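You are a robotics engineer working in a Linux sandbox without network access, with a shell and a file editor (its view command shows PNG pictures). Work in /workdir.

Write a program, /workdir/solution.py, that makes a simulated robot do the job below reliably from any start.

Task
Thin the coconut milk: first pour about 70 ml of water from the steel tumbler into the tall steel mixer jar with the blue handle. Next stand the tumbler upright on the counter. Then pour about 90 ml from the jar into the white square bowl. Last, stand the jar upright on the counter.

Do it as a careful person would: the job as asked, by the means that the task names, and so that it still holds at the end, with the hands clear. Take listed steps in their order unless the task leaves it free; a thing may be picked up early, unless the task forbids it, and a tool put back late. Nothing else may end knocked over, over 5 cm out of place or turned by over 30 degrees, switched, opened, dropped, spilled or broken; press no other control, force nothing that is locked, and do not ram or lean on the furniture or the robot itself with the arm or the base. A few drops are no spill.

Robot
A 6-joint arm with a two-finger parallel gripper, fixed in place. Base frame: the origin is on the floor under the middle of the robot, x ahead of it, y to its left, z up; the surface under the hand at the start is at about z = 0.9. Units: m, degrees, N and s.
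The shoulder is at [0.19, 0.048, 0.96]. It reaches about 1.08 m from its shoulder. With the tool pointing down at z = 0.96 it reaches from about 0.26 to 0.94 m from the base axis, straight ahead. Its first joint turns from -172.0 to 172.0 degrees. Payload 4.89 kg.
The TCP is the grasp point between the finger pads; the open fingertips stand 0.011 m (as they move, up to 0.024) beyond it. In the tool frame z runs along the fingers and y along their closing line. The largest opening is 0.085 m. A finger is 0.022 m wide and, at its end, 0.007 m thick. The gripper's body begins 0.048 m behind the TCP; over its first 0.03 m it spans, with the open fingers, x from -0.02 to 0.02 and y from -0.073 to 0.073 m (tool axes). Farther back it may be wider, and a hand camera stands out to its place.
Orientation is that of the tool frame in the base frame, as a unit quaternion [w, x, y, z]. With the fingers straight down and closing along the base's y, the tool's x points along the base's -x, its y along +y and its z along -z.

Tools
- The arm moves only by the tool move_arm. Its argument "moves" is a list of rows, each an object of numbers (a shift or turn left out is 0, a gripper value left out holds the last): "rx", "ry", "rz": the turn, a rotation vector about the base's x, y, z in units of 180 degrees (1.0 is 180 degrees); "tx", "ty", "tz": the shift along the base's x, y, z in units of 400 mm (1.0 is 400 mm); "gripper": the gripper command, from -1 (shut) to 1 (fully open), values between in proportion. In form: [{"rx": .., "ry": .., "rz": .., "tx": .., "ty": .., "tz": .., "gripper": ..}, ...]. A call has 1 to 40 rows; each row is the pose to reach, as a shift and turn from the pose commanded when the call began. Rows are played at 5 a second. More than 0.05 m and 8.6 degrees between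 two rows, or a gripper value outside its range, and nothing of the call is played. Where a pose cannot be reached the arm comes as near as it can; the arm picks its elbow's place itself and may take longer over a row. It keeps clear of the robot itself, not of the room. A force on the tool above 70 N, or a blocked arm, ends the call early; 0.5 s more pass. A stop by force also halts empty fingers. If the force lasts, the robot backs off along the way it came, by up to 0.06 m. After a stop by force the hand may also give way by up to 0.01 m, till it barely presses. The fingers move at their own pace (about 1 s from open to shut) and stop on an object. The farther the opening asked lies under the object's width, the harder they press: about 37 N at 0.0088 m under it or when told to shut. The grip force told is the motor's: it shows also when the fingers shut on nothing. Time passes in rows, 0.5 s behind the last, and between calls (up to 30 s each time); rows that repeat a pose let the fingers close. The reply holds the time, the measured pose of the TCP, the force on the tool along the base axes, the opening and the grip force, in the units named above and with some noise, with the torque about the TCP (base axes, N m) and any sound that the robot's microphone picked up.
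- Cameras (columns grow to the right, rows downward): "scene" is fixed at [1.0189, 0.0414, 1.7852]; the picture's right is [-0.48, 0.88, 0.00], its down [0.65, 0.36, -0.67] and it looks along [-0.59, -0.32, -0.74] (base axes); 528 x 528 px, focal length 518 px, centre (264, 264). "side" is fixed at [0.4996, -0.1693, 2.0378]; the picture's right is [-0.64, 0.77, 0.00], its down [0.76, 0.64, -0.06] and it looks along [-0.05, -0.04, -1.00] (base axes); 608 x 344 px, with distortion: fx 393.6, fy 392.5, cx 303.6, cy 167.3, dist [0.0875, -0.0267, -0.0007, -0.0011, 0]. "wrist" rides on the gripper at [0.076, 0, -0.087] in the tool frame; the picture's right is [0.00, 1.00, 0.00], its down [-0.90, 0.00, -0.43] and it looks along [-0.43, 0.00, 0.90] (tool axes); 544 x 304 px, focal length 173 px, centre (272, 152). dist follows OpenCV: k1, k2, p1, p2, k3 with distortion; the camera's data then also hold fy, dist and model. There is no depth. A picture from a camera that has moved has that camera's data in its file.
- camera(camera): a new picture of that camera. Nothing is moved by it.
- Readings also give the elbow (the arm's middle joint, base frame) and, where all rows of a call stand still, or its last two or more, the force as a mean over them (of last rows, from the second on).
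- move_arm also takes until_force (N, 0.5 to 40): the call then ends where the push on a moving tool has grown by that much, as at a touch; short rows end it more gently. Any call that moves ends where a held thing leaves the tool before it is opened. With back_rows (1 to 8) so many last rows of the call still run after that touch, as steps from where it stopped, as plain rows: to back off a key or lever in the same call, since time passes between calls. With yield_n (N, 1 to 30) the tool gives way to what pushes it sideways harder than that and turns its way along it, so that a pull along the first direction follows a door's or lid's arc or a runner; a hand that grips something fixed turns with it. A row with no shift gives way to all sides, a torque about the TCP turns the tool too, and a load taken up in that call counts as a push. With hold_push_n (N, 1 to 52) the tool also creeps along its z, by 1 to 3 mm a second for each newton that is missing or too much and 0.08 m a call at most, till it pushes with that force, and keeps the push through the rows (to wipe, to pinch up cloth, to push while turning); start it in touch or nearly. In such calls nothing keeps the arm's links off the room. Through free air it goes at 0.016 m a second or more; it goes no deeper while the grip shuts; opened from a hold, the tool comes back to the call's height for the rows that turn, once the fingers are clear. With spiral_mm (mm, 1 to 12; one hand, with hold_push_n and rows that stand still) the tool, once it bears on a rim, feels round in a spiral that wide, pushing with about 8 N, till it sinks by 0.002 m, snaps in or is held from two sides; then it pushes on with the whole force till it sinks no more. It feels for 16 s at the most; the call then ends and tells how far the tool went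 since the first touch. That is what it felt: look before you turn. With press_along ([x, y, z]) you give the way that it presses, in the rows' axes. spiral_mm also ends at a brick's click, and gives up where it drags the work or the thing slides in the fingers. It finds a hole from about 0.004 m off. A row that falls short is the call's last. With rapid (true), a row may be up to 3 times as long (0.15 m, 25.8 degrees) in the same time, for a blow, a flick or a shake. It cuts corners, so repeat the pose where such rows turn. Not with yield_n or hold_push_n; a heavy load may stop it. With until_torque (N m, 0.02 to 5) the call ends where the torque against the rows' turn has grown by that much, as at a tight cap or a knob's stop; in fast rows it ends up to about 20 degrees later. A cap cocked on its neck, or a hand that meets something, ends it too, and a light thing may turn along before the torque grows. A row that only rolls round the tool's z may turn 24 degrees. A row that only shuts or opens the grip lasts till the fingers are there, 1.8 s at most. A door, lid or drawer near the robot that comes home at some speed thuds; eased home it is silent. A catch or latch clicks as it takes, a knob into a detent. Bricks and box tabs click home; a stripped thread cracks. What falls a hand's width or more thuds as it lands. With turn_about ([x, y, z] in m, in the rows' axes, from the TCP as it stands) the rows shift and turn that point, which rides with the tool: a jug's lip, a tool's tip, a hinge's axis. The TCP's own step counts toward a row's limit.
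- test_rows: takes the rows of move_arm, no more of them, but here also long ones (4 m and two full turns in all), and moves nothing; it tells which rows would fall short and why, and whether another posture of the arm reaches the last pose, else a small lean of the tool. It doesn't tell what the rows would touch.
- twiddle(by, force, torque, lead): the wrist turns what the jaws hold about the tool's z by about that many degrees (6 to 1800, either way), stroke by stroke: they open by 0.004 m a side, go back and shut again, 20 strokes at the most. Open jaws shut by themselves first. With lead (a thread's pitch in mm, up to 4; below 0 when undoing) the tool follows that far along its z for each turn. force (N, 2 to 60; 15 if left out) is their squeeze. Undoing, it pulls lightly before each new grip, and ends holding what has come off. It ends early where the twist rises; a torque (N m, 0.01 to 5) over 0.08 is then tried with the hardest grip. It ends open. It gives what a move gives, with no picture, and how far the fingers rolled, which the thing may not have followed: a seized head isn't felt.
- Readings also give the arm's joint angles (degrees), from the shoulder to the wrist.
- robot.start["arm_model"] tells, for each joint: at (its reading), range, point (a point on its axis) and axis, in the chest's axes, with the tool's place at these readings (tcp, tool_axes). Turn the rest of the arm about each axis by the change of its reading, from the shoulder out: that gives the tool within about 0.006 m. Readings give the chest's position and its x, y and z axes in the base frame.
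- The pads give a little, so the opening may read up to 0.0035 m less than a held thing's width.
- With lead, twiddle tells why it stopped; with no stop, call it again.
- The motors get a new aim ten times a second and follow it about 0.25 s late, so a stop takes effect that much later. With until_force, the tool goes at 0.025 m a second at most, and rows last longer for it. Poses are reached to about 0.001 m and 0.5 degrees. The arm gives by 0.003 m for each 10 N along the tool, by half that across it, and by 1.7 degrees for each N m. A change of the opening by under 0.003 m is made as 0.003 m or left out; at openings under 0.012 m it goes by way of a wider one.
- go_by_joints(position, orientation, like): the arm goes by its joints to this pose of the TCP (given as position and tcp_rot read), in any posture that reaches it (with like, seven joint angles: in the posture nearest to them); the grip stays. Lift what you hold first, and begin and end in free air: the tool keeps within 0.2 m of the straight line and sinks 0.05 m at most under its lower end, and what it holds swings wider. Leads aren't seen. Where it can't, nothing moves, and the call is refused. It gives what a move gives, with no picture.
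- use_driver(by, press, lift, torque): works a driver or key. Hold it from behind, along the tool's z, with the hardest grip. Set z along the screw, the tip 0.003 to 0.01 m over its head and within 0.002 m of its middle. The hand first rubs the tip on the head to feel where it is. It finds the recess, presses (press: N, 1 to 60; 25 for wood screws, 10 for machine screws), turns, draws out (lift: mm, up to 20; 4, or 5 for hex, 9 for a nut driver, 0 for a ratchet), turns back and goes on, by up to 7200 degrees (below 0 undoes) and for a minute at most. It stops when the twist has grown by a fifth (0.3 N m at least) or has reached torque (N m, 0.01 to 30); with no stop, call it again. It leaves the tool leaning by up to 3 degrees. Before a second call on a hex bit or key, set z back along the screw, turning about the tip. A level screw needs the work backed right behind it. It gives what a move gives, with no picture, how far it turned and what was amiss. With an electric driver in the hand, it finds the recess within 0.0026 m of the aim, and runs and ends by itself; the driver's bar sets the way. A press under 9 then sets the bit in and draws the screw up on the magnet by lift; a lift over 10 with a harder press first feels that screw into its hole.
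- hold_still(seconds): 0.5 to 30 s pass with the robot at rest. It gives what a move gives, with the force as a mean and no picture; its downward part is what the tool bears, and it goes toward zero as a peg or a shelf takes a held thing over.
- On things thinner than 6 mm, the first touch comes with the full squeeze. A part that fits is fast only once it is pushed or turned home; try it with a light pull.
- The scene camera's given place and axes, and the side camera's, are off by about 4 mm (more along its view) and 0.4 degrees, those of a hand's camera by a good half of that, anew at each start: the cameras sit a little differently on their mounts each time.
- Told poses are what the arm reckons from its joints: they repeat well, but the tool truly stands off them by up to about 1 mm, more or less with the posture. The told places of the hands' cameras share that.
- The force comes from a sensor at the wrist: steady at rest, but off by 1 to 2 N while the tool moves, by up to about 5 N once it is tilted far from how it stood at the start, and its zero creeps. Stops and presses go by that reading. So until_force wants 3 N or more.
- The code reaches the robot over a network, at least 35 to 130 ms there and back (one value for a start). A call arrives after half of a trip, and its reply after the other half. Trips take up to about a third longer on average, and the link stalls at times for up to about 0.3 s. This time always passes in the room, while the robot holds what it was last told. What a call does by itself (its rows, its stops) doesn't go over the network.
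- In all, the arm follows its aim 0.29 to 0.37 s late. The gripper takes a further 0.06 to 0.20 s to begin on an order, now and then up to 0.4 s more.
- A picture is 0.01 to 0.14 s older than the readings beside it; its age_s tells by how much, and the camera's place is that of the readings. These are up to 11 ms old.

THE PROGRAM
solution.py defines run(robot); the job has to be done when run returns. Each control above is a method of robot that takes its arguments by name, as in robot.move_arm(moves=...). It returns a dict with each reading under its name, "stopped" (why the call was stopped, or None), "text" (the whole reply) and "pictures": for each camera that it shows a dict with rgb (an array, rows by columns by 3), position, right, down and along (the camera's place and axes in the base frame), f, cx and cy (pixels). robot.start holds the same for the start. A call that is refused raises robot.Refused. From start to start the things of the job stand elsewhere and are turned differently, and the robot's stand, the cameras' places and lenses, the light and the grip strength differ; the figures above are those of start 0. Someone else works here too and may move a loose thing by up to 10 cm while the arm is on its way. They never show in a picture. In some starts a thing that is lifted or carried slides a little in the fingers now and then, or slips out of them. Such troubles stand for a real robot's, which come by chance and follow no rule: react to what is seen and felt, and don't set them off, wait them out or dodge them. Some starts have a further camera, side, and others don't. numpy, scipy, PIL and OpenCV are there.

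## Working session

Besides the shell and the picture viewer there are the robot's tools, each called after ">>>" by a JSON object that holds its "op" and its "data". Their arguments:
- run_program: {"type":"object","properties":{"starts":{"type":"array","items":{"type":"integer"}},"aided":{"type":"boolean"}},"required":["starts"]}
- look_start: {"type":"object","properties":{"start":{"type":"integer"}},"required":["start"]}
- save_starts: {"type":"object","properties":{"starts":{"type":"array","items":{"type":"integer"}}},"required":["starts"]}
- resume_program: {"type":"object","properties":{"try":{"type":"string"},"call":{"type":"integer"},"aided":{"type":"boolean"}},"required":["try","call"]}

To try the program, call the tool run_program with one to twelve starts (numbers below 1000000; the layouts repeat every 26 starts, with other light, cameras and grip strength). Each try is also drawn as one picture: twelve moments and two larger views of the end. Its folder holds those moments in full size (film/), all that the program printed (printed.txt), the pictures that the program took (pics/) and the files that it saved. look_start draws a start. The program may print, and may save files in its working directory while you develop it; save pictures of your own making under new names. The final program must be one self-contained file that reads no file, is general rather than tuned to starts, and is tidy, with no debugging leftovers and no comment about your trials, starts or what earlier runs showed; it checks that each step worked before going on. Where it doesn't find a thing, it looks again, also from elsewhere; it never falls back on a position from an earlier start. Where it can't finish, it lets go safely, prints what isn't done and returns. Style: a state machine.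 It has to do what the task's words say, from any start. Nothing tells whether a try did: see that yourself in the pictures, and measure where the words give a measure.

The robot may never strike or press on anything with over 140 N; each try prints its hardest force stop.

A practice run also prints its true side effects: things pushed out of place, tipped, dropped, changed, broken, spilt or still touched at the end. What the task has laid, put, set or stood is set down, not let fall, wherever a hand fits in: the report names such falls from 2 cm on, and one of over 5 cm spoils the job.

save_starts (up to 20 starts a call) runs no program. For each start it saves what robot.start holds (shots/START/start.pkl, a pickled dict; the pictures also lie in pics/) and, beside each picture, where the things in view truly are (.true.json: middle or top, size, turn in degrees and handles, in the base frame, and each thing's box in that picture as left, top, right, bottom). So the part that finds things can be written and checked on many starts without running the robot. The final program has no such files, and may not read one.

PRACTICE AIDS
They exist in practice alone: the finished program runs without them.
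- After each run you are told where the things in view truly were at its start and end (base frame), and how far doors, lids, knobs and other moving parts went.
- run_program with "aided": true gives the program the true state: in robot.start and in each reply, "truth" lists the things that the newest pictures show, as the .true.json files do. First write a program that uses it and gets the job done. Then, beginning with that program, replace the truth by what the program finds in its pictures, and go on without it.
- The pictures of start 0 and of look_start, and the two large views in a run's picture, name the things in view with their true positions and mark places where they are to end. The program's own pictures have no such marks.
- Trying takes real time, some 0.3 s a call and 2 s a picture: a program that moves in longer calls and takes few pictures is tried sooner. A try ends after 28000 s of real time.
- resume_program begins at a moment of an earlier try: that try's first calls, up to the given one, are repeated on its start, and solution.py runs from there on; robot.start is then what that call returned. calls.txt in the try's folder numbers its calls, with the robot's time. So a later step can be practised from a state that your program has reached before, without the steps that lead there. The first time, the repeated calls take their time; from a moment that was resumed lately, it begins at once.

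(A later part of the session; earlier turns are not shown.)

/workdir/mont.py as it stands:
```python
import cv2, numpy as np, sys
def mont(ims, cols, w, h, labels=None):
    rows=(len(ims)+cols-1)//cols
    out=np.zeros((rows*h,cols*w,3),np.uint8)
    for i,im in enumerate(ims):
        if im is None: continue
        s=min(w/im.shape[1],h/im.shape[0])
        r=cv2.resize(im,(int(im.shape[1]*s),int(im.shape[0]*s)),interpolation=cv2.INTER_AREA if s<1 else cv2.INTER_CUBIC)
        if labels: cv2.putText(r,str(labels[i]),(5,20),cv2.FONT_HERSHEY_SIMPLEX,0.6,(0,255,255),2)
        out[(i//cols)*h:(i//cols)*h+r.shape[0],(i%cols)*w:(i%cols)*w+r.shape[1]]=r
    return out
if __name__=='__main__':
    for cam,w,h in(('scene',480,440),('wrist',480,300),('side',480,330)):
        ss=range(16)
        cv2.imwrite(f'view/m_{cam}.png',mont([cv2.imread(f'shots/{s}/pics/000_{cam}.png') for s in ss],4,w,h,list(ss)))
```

View /workdir/view/a.png

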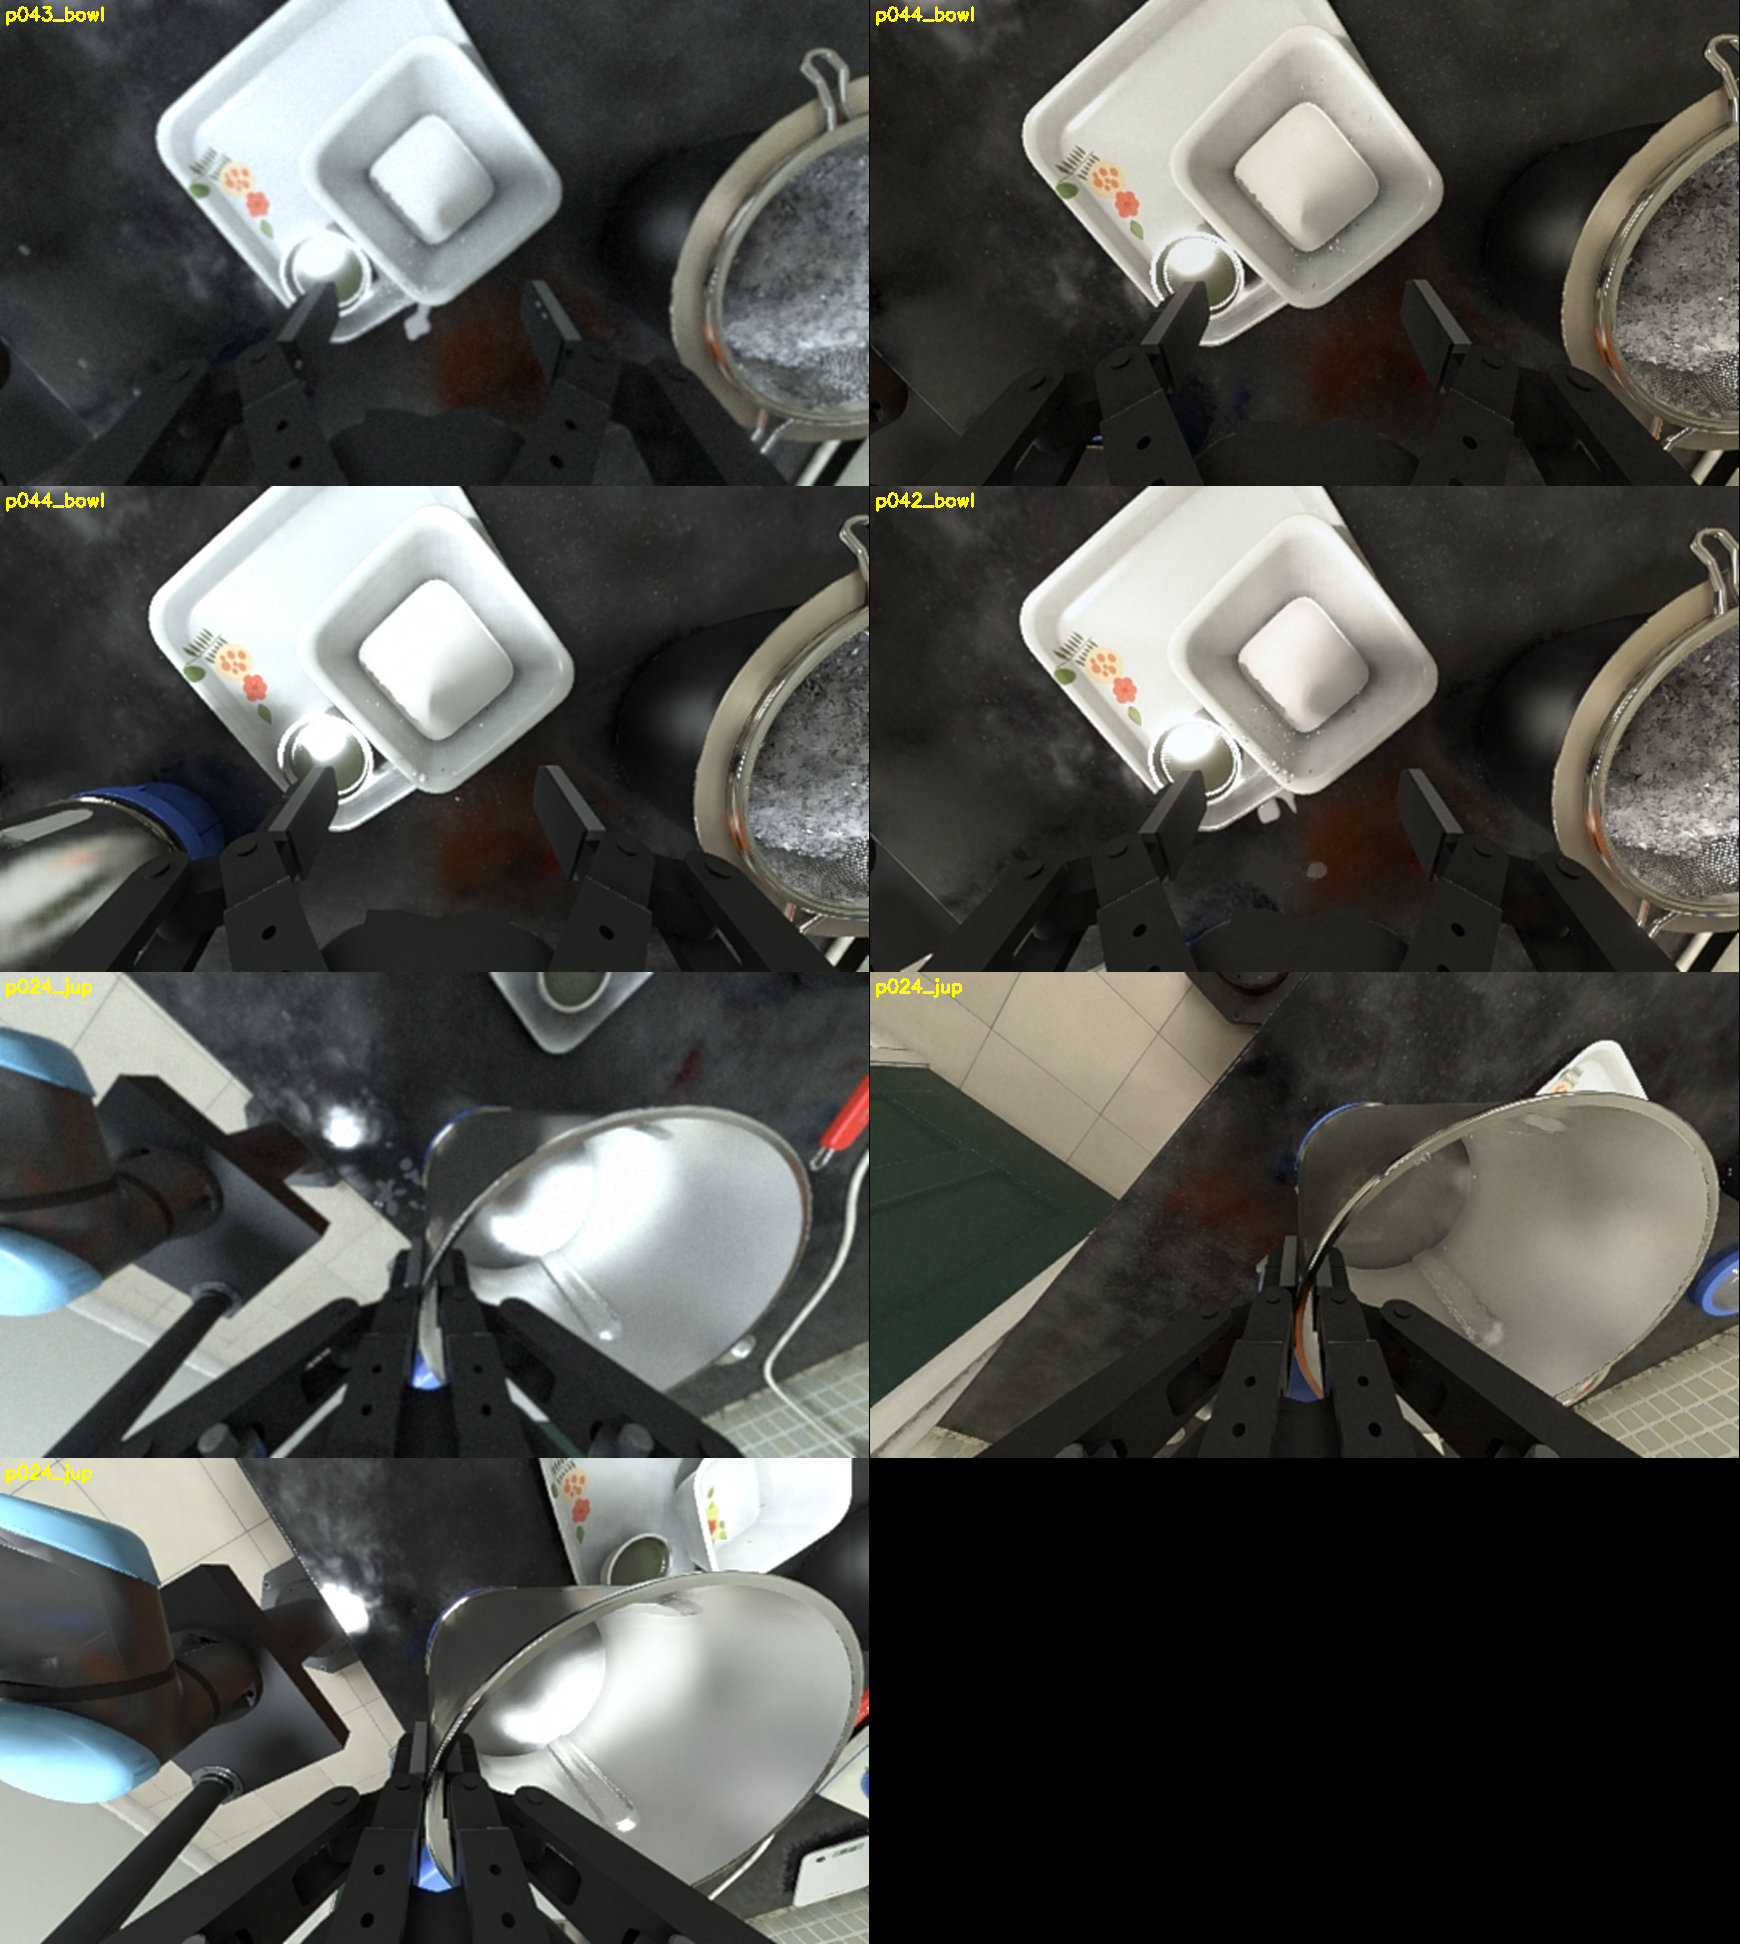

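View /workdir/view/b.png

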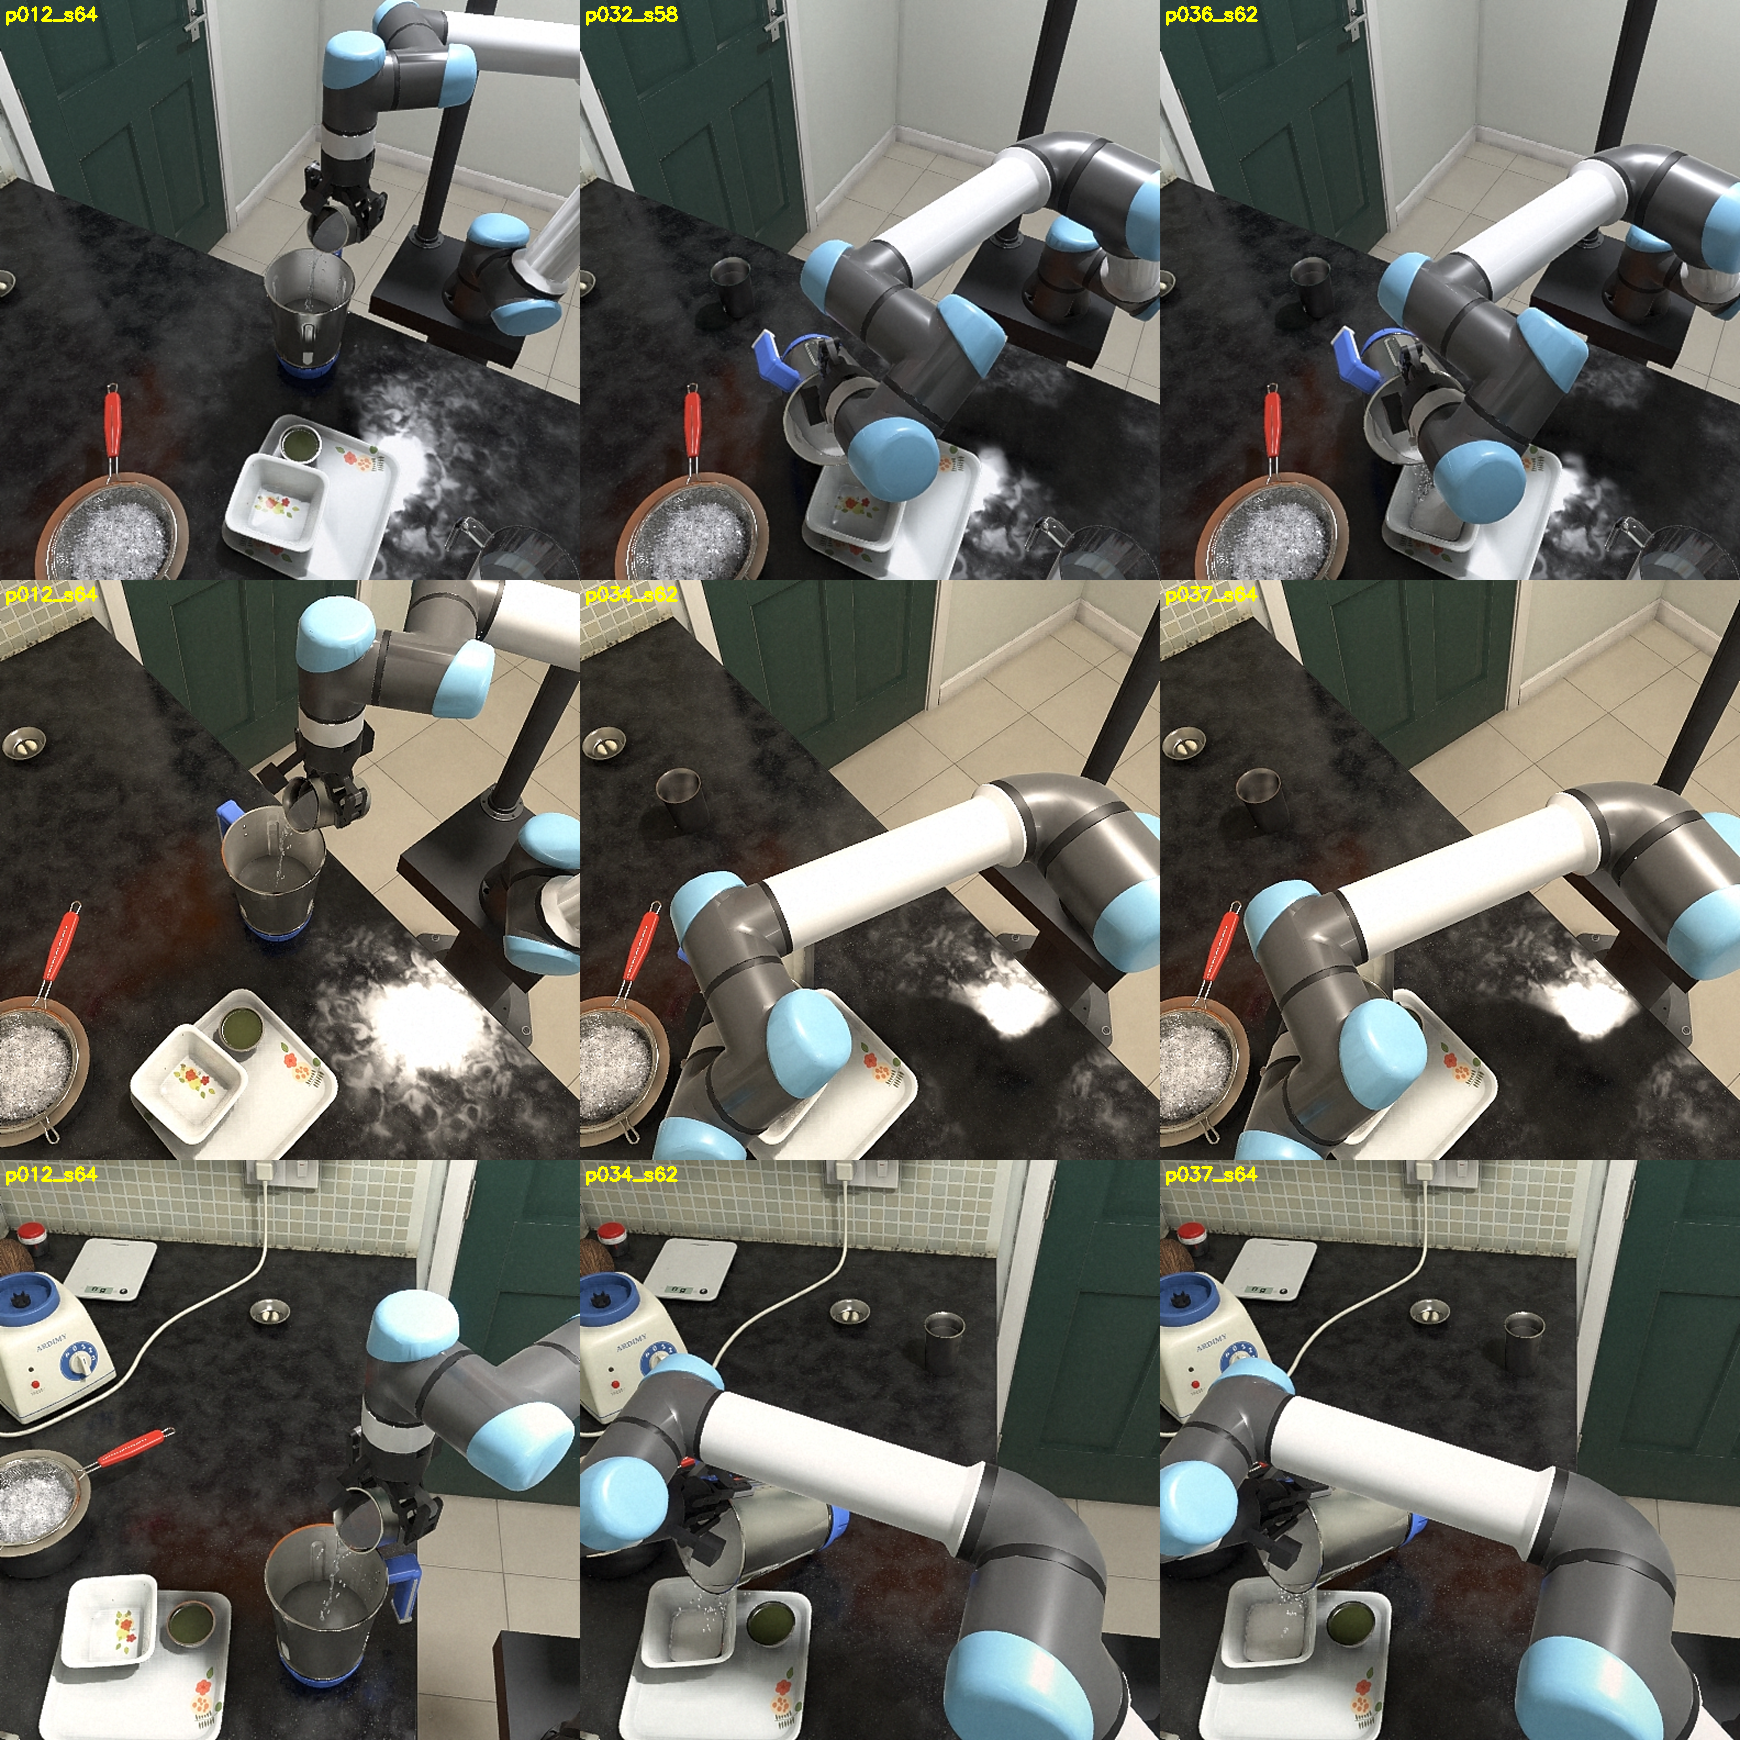

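```bash
cd /workdir; cat > zoom.py <<'E'
import sys,pickle,cv2,numpy as np
from mont import mont
out,cols,sc=sys.argv[1],int(sys.argv[2]),float(sys.argv[3]); l,t,r,b=map(int,sys.argv[4].split(',')); gam=float(sys.argv[5])
ims=[];lab=[]
for f in sys.argv[6:]:
    if f.endswith('.png'): im=cv2.imread(f)
    else: im=list(pickle.load(open(f,'rb'))['pictures'].values())[0]['rgb'][...,::-1]
    im=(255*(im[t:b,l:r]/255.)**gam).astype(np.uint8)
    ims.append(np.ascontiguousarray(im)); lab.append(f.split('/')[1].split('start')[-1]+' '+f.split('/')[-1][1:-4])
cv2.imwrite(out,mont(ims,cols,int((r-l)*sc),int((b-t)*sc),lab))
E
python3 zoom.py view/a.png 6 1.4 160,0,384,280 0.7 runs/010_start{0,11,5}/p*_t{58,64,70}?.pkl
```

```text
(no output)
```

View /workdir/view/a.png

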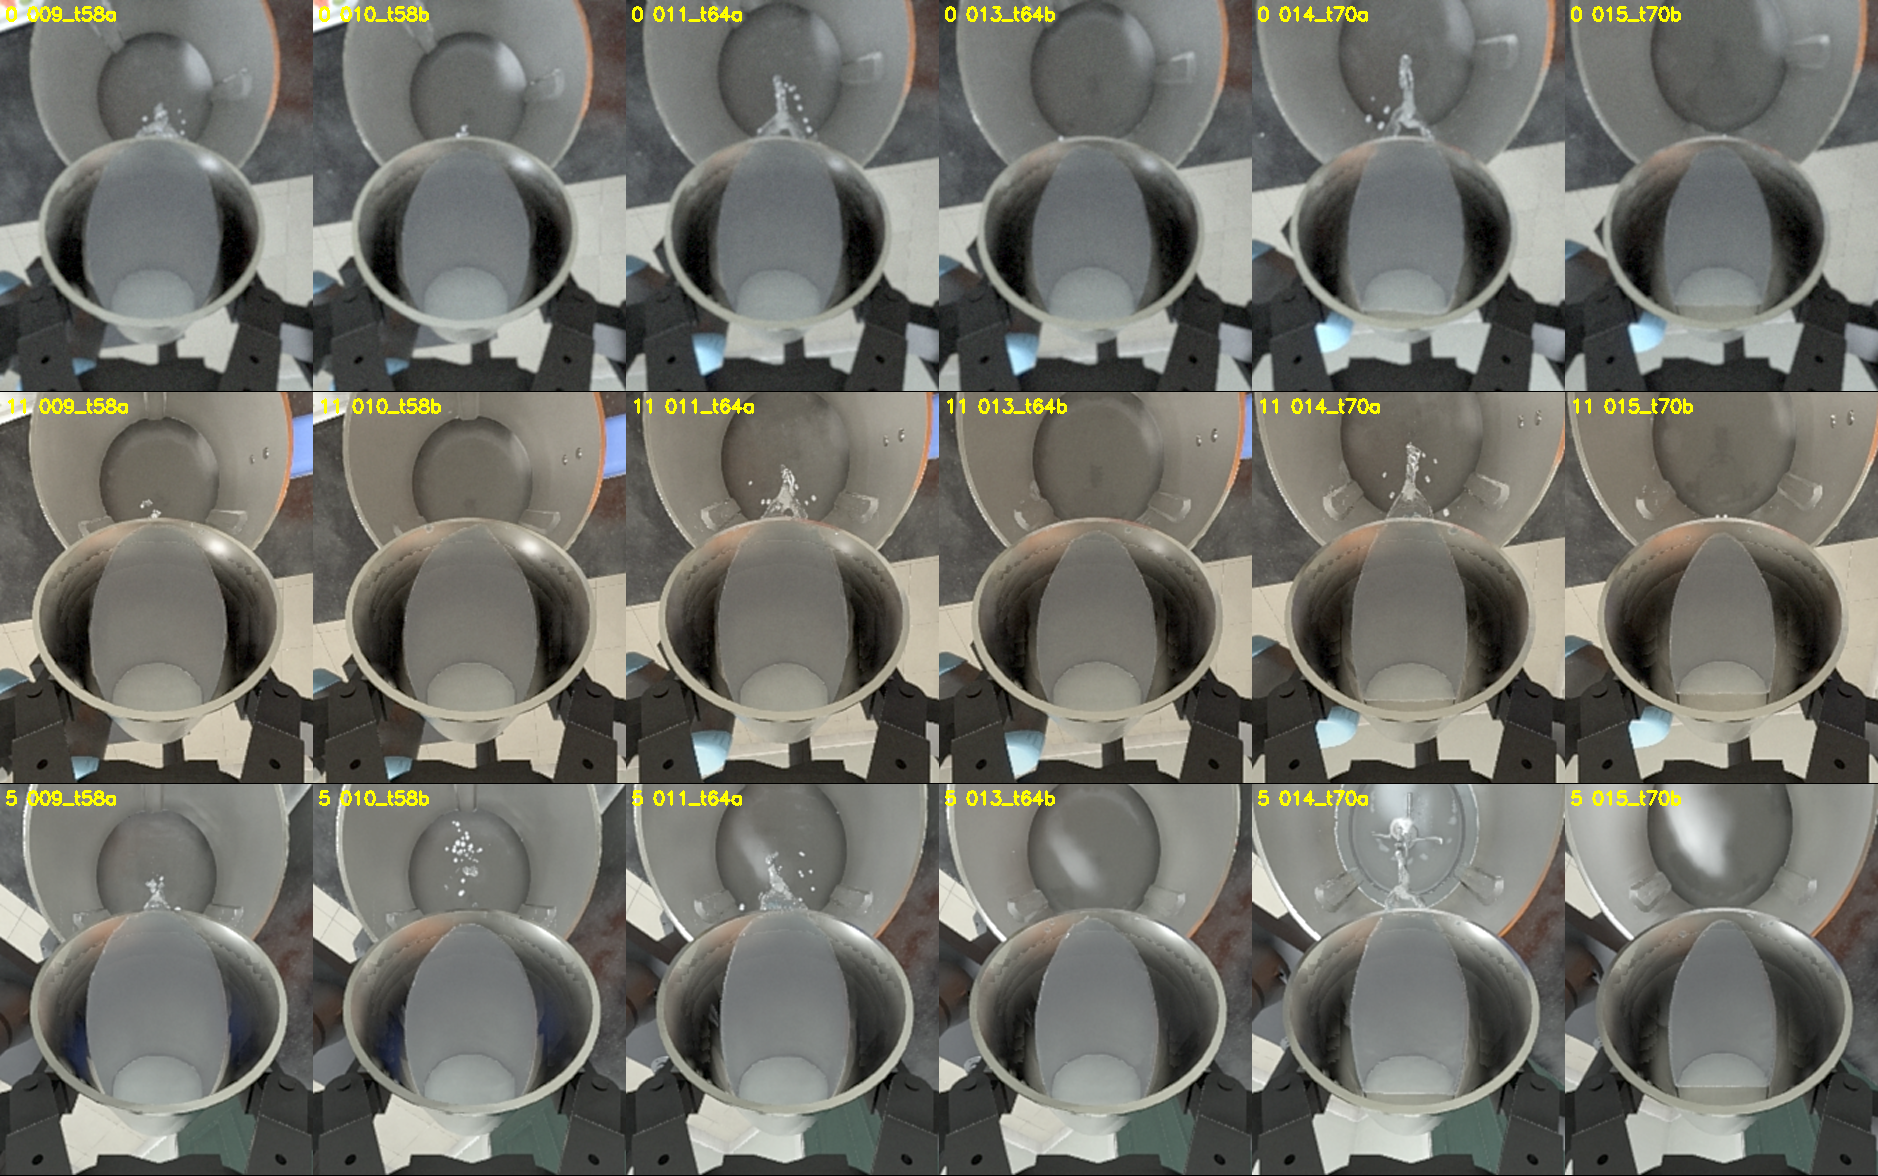

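```bash
cd /workdir; python3 zoom.py view/a.png 4 1.7 264,60,544,270 1 runs/010_start0/p*_j{45a,56a,58b,back57}.pkl runs/010_start{11,5}/p*_j{45a,56a,60a,back59}.pkl  runs/010_start{11,5}/p*_j{62a,62b,64a,64b}.pkl; python3 - <<'E'
import pickle
o=pickle.load(open('/workdir/runs/010_start5/p030_j56a.pkl','rb'))
print({k:(v if k!='rgb' else v.shape) for k,v in o['pictures']['wrist'].items()})
import json
for s in range(16):
    st=pickle.load(open(f'/workdir/shots/{s}/start.pkl','rb')); w=st['pictures']['wrist']
    import numpy as np
    from scipy.spatial.transform import Rotation as Rot
    q=st['tcp_rot']; R=Rot.from_quat([q[1],q[2],q[3],q[0]]).as_matrix()
    print(s,w['rgb'].shape,w['f'],w['cx'],w['cy'],w.get('dist'),(R.T@(np.array(w['position'])-st['position'])).round(4),(R.T@w['along']).round(3),(R.T@w['right']).round(3))
E
grep -E "^th6[024]|^6[024] " runs/010_start5/printed.txt | tail -39 | awk '{print $1,$3,$7}' | tr '\n' ' '; echo;  grep -E "^th6[024]|^6[024] " runs/010_start11/printed.txt | tail -39 | awk '{print $1,$3,$7}' | tr '\n' ' '
```

```text
{'position': array([ 0.6514, -0.0723,  1.1987]), 'right': array([ 0.4059,  0.4731, -0.782 ]), 'down': array([ 0.9056, -0.3235,  0.2743]), 'along': array([-0.1232, -0.8194, -0.5597]), 'f': 173.3, 'cx': 272.0, 'cy': 152.0, 'age_s': 0.04, 'rgb': (304, 544, 3)}
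0 (304, 544, 3) 173.3 272.0 152.0 None [ 0.0764  0.0001 -0.086 ] [-0.43   0.001  0.903] [-0.     1.    -0.002]
1 (304, 544, 3) 173.3 272.0 152.0 None [ 0.076  -0.0001 -0.0867] [-0.431  0.001  0.902] [ 0.001  1.    -0.   ]
2 (304, 544, 3) 173.3 272.0 152.0 None [ 0.0756  0.0006 -0.0862] [-0.43  -0.001  0.903] [-0.001  1.     0.001]
3 (304, 544, 3) 173.3 272.0 152.0 None [ 0.0754 -0.0005 -0.0862] [-0.431  0.     0.902] [0. 1. 0.]
4 (304, 544, 3) 173.3 272.0 152.0 None [ 0.0759 -0.0001 -0.0864] [-0.429 -0.001  0.904] [0.    1.    0.001]
5 (304, 544, 3) 173.3 272.0 152.0 None [ 0.0753 -0.0001 -0.0864] [-0.429 -0.001  0.903] [0.002 1.    0.002]
6 (304, 544, 3) 173.3 272.0 152.0 None [ 0.0752 -0.0001 -0.0863] [-0.431 -0.     0.902] [-0.001  1.    -0.   ]
7 (304, 544, 3) 173.3 272.0 152.0 None [ 0.076  -0.0005 -0.0862] [-0.429 -0.     0.903] [-0.  1.  0.]
8 (304, 544, 3) 173.3 272.0 152.0 None [ 0.0757  0.0008 -0.0863] [-0.431  0.001  0.902] [ 0.     1.    -0.001]
9 (304, 544, 3) 173.3 272.0 152.0 None [ 0.0766 -0.0004 -0.0863] [-0.43   0.     0.903] [-0.     1.    -0.001]
10 (304, 544, 3) 173.3 272.0 152.0 None [ 0.0752  0.     -0.0862] [-0.429  0.002  0.903] [-0.     1.    -0.002]
11 (304, 544, 3) 173.3 272.0 152.0 None [ 0.0759 -0.0001 -0.0863] [-0.429 -0.001  0.903] [0.    1.    0.001]
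12 (304, 544, 3) 173.3 272.0 152.0 None [ 0.075  -0.0001 -0.0864] [-0.43   0.002  0.903] [ 0.001  1.    -0.002]
13 (304, 544, 3) 173.3 272.0 152.0 None [ 0.0752  0.0002 -0.0861] [-0.43   0.     0.903] [-0.001  1.    -0.001]
14 (304, 544, 3) 173.3 272.0 152.0 None [ 0.0755 -0.0005 -0.0865] [-0.43   0.     0.903] [ 0.  1. -0.]
15 (304, 544, 3) 173.3 272.0 152.0 None [ 0.0758 -0.0008 -0.0861] [-0.43   0.     0.903] [ 0.  1. -0.]
60 [-1.4, 0.305, th60 178.1 -12.56] th60 179.2 -12.58] th60 180.3 -12.57] th60 181.4 -12.57] 62 [-1.3, 0.302, th62 183.6 -13.35] th62 184.8 -13.27] th62 185.9 -13.24] th62 187.0 -13.21] th62 188.3 -13.17] th62 189.4 -13.17] th62 190.5 -13.15] th62 191.8 -13.13] th62 192.9 -13.13] th62 194.0 -13.12] th62 195.2 -13.12] th62 196.3 -13.12] th62 197.4 -13.15] th62 198.5 -13.17] th62 199.7 -13.16] th62 200.8 -13.15] 64 [-2.0, 0.299, th64 203.1 -12.93] th64 204.2 -12.73] th64 205.3 -12.61] th64 206.4 -12.54] th64 207.7 -12.54] th64 208.8 -12.54] th64 210.0 -12.55] th64 211.2 -12.5] th64 212.3 -12.5] th64 213.4 -12.48] th64 214.6 -12.51] th64 215.7 -12.48] th64 216.8 -12.48] th64 217.9 -12.47] th64 219.1 -12.44] th64 220.2 -12.41] 
60 [0.3, 0.304, th60 179.2 -12.68] th60 180.3 -12.66] th60 181.4 -12.69] th60 182.5 -12.72] 62 [0.1, 0.303, th62 184.7 -12.81] th62 185.9 -12.74] th62 187.0 -12.69] th62 188.1 -12.67] th62 189.3 -12.62] th62 190.4 -12.59] th62 191.5 -12.53] th62 192.7 -12.5] th62 193.8 -12.51] th62 194.9 -12.5] th62 196.0 -12.49] th62 197.1 -12.49] th62 198.2 -12.47] th62 199.3 -12.43] th62 200.5 -12.38] th62 201.7 -12.37] 64 [0.7, 0.3, th64 204.0 -11.84] th64 205.1 -11.77] th64 206.2 -11.75] th64 207.4 -11.69] th64 208.6 -11.62] th64 209.7 -11.59] th64 210.8 -11.62] th64 211.9 -11.6] th64 213.1 -11.65] th64 214.2 -11.66] th64 215.3 -11.65] th64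 216.5 -11.66] th64 217.6 -11.66] th64 218.7 -11.66] th64 219.8 -11.65] th64 220.9 -11.67] 
```

View /workdir/view/a.png

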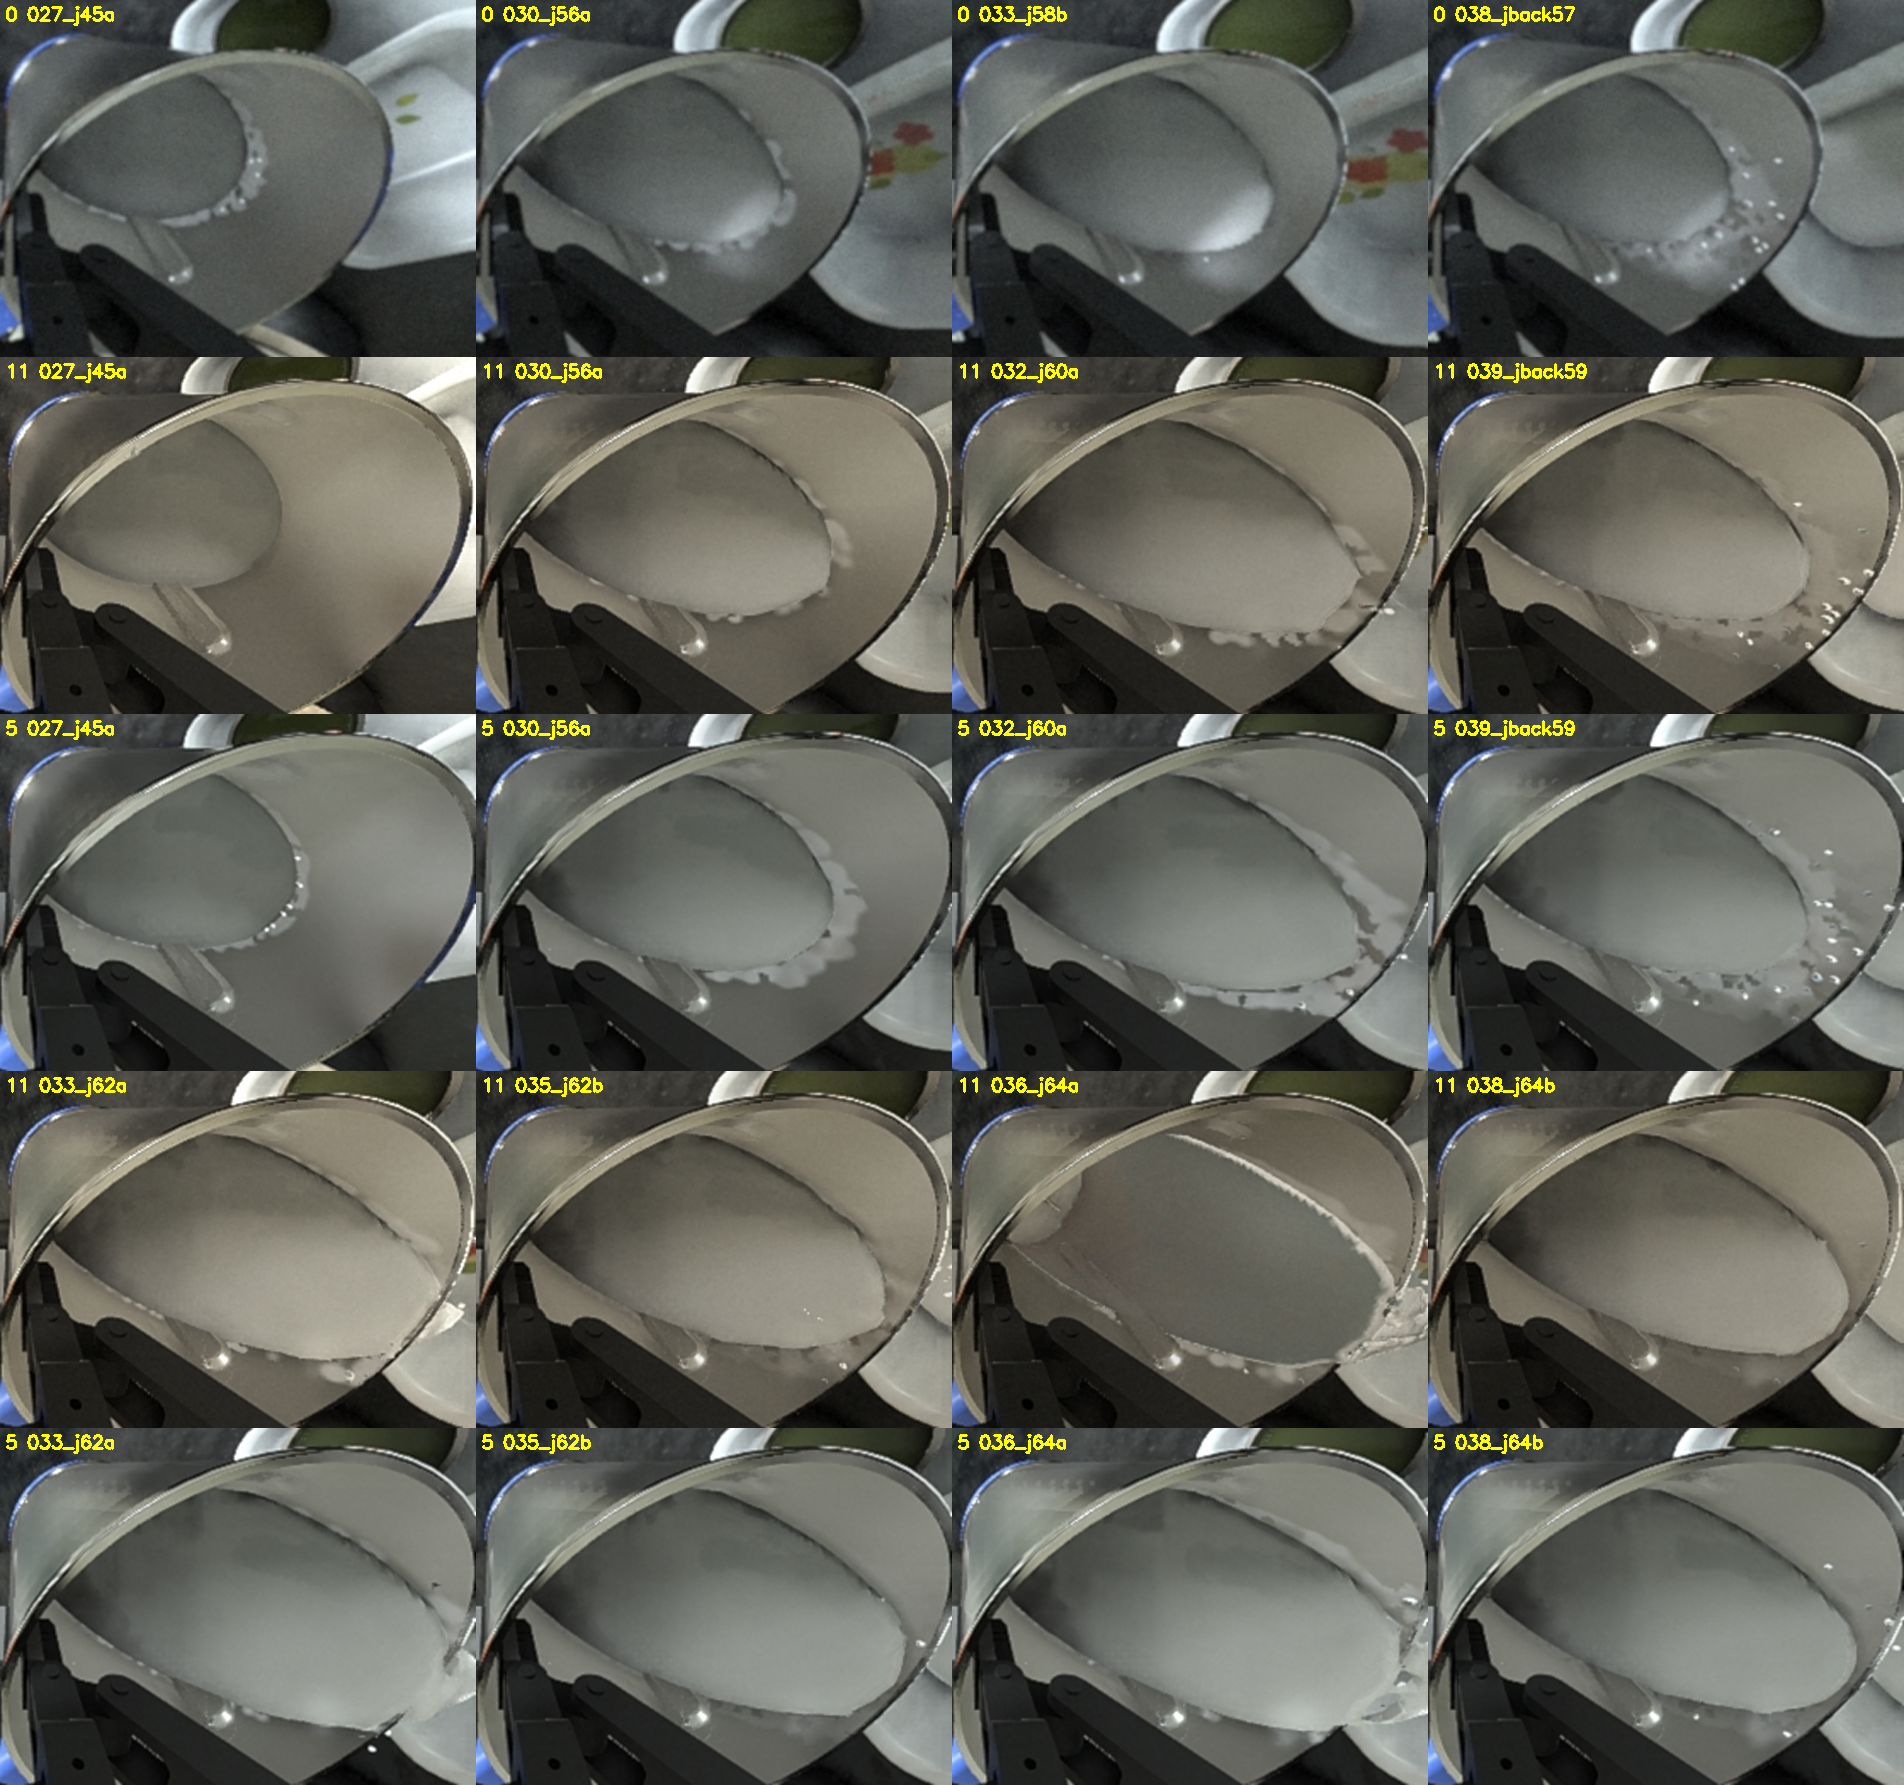

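```bash
cd /workdir; python3 zoom.py view/a.png 2 3.2 254,50,544,290 0.8 runs/010_start11/p*_j{shut,56a}.pkl ; python3 zoom.py view/b.png 2 4 162,70,382,260 0.7 runs/010_start11/p*_{shut,t45a}.pkl; python3 -c "
import cv2,numpy as np
a=cv2.imread('view/a.png');b=cv2.imread('view/b.png');b=cv2.copyMakeBorder(b,0,0,0,a.shape[1]-b.shape[1],0);cv2.imwrite('view/a.png',np.vstack([a,b]))"; ls runs/00[4-9]*/*.pkl | sed 's/runs.//;s/_start11//;s/.pkl//' | tr '\n' ' '
```

```text
004/p001_jar 004/p002_jar 004/p003_bowl 004/p004_bowl 005/p001_jar 005/p002_jar 005/p003_bowl 005/p004_handle 005/p005_handle 006/p001_tum 006/p002_tum 006/p003_tum 006/p004_tum 006/p005_held 006/p006_held 006/p007_scene 006/p008_held 006/p009_held 006/p010_scene 006/p011_held 006/p012_held 006/p013_scene 006/p014_held 006/p015_held 006/p016_scene 006/p017_held 006/p018_held 006/p019_scene 007/p001_after 008/p001_held 008/p002_held 008/p003_after 008/p004_held 008/p005_held 008/p006_after 008/p007_held 008/p008_held 008/p009_after 008/p010_held 008/p011_held 008/p012_after 008/p013_held 008/p014_held 008/p015_after 009/p001_jar0 009/p002_pre 009/p003_at 009/p004_shut 009/p005_up 009/p006_t0 009/p007_t20a 009/p008_t40a 009/p009_t50a 009/p010_t50b 009/p011_t55a 009/p012_t55b 009/p013_t60a 009/p014_t60b 009/p015_t64a 009/p016_s64 009/p017_t64b 009/p018_t68a 009/p019_t68b 009/p020_t72a 009/p021_s72 009/p022_t72b 009/p023_t76a 009/p024_t76b 009/p025_back 009/p026_down 009/p027_jar1 
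```

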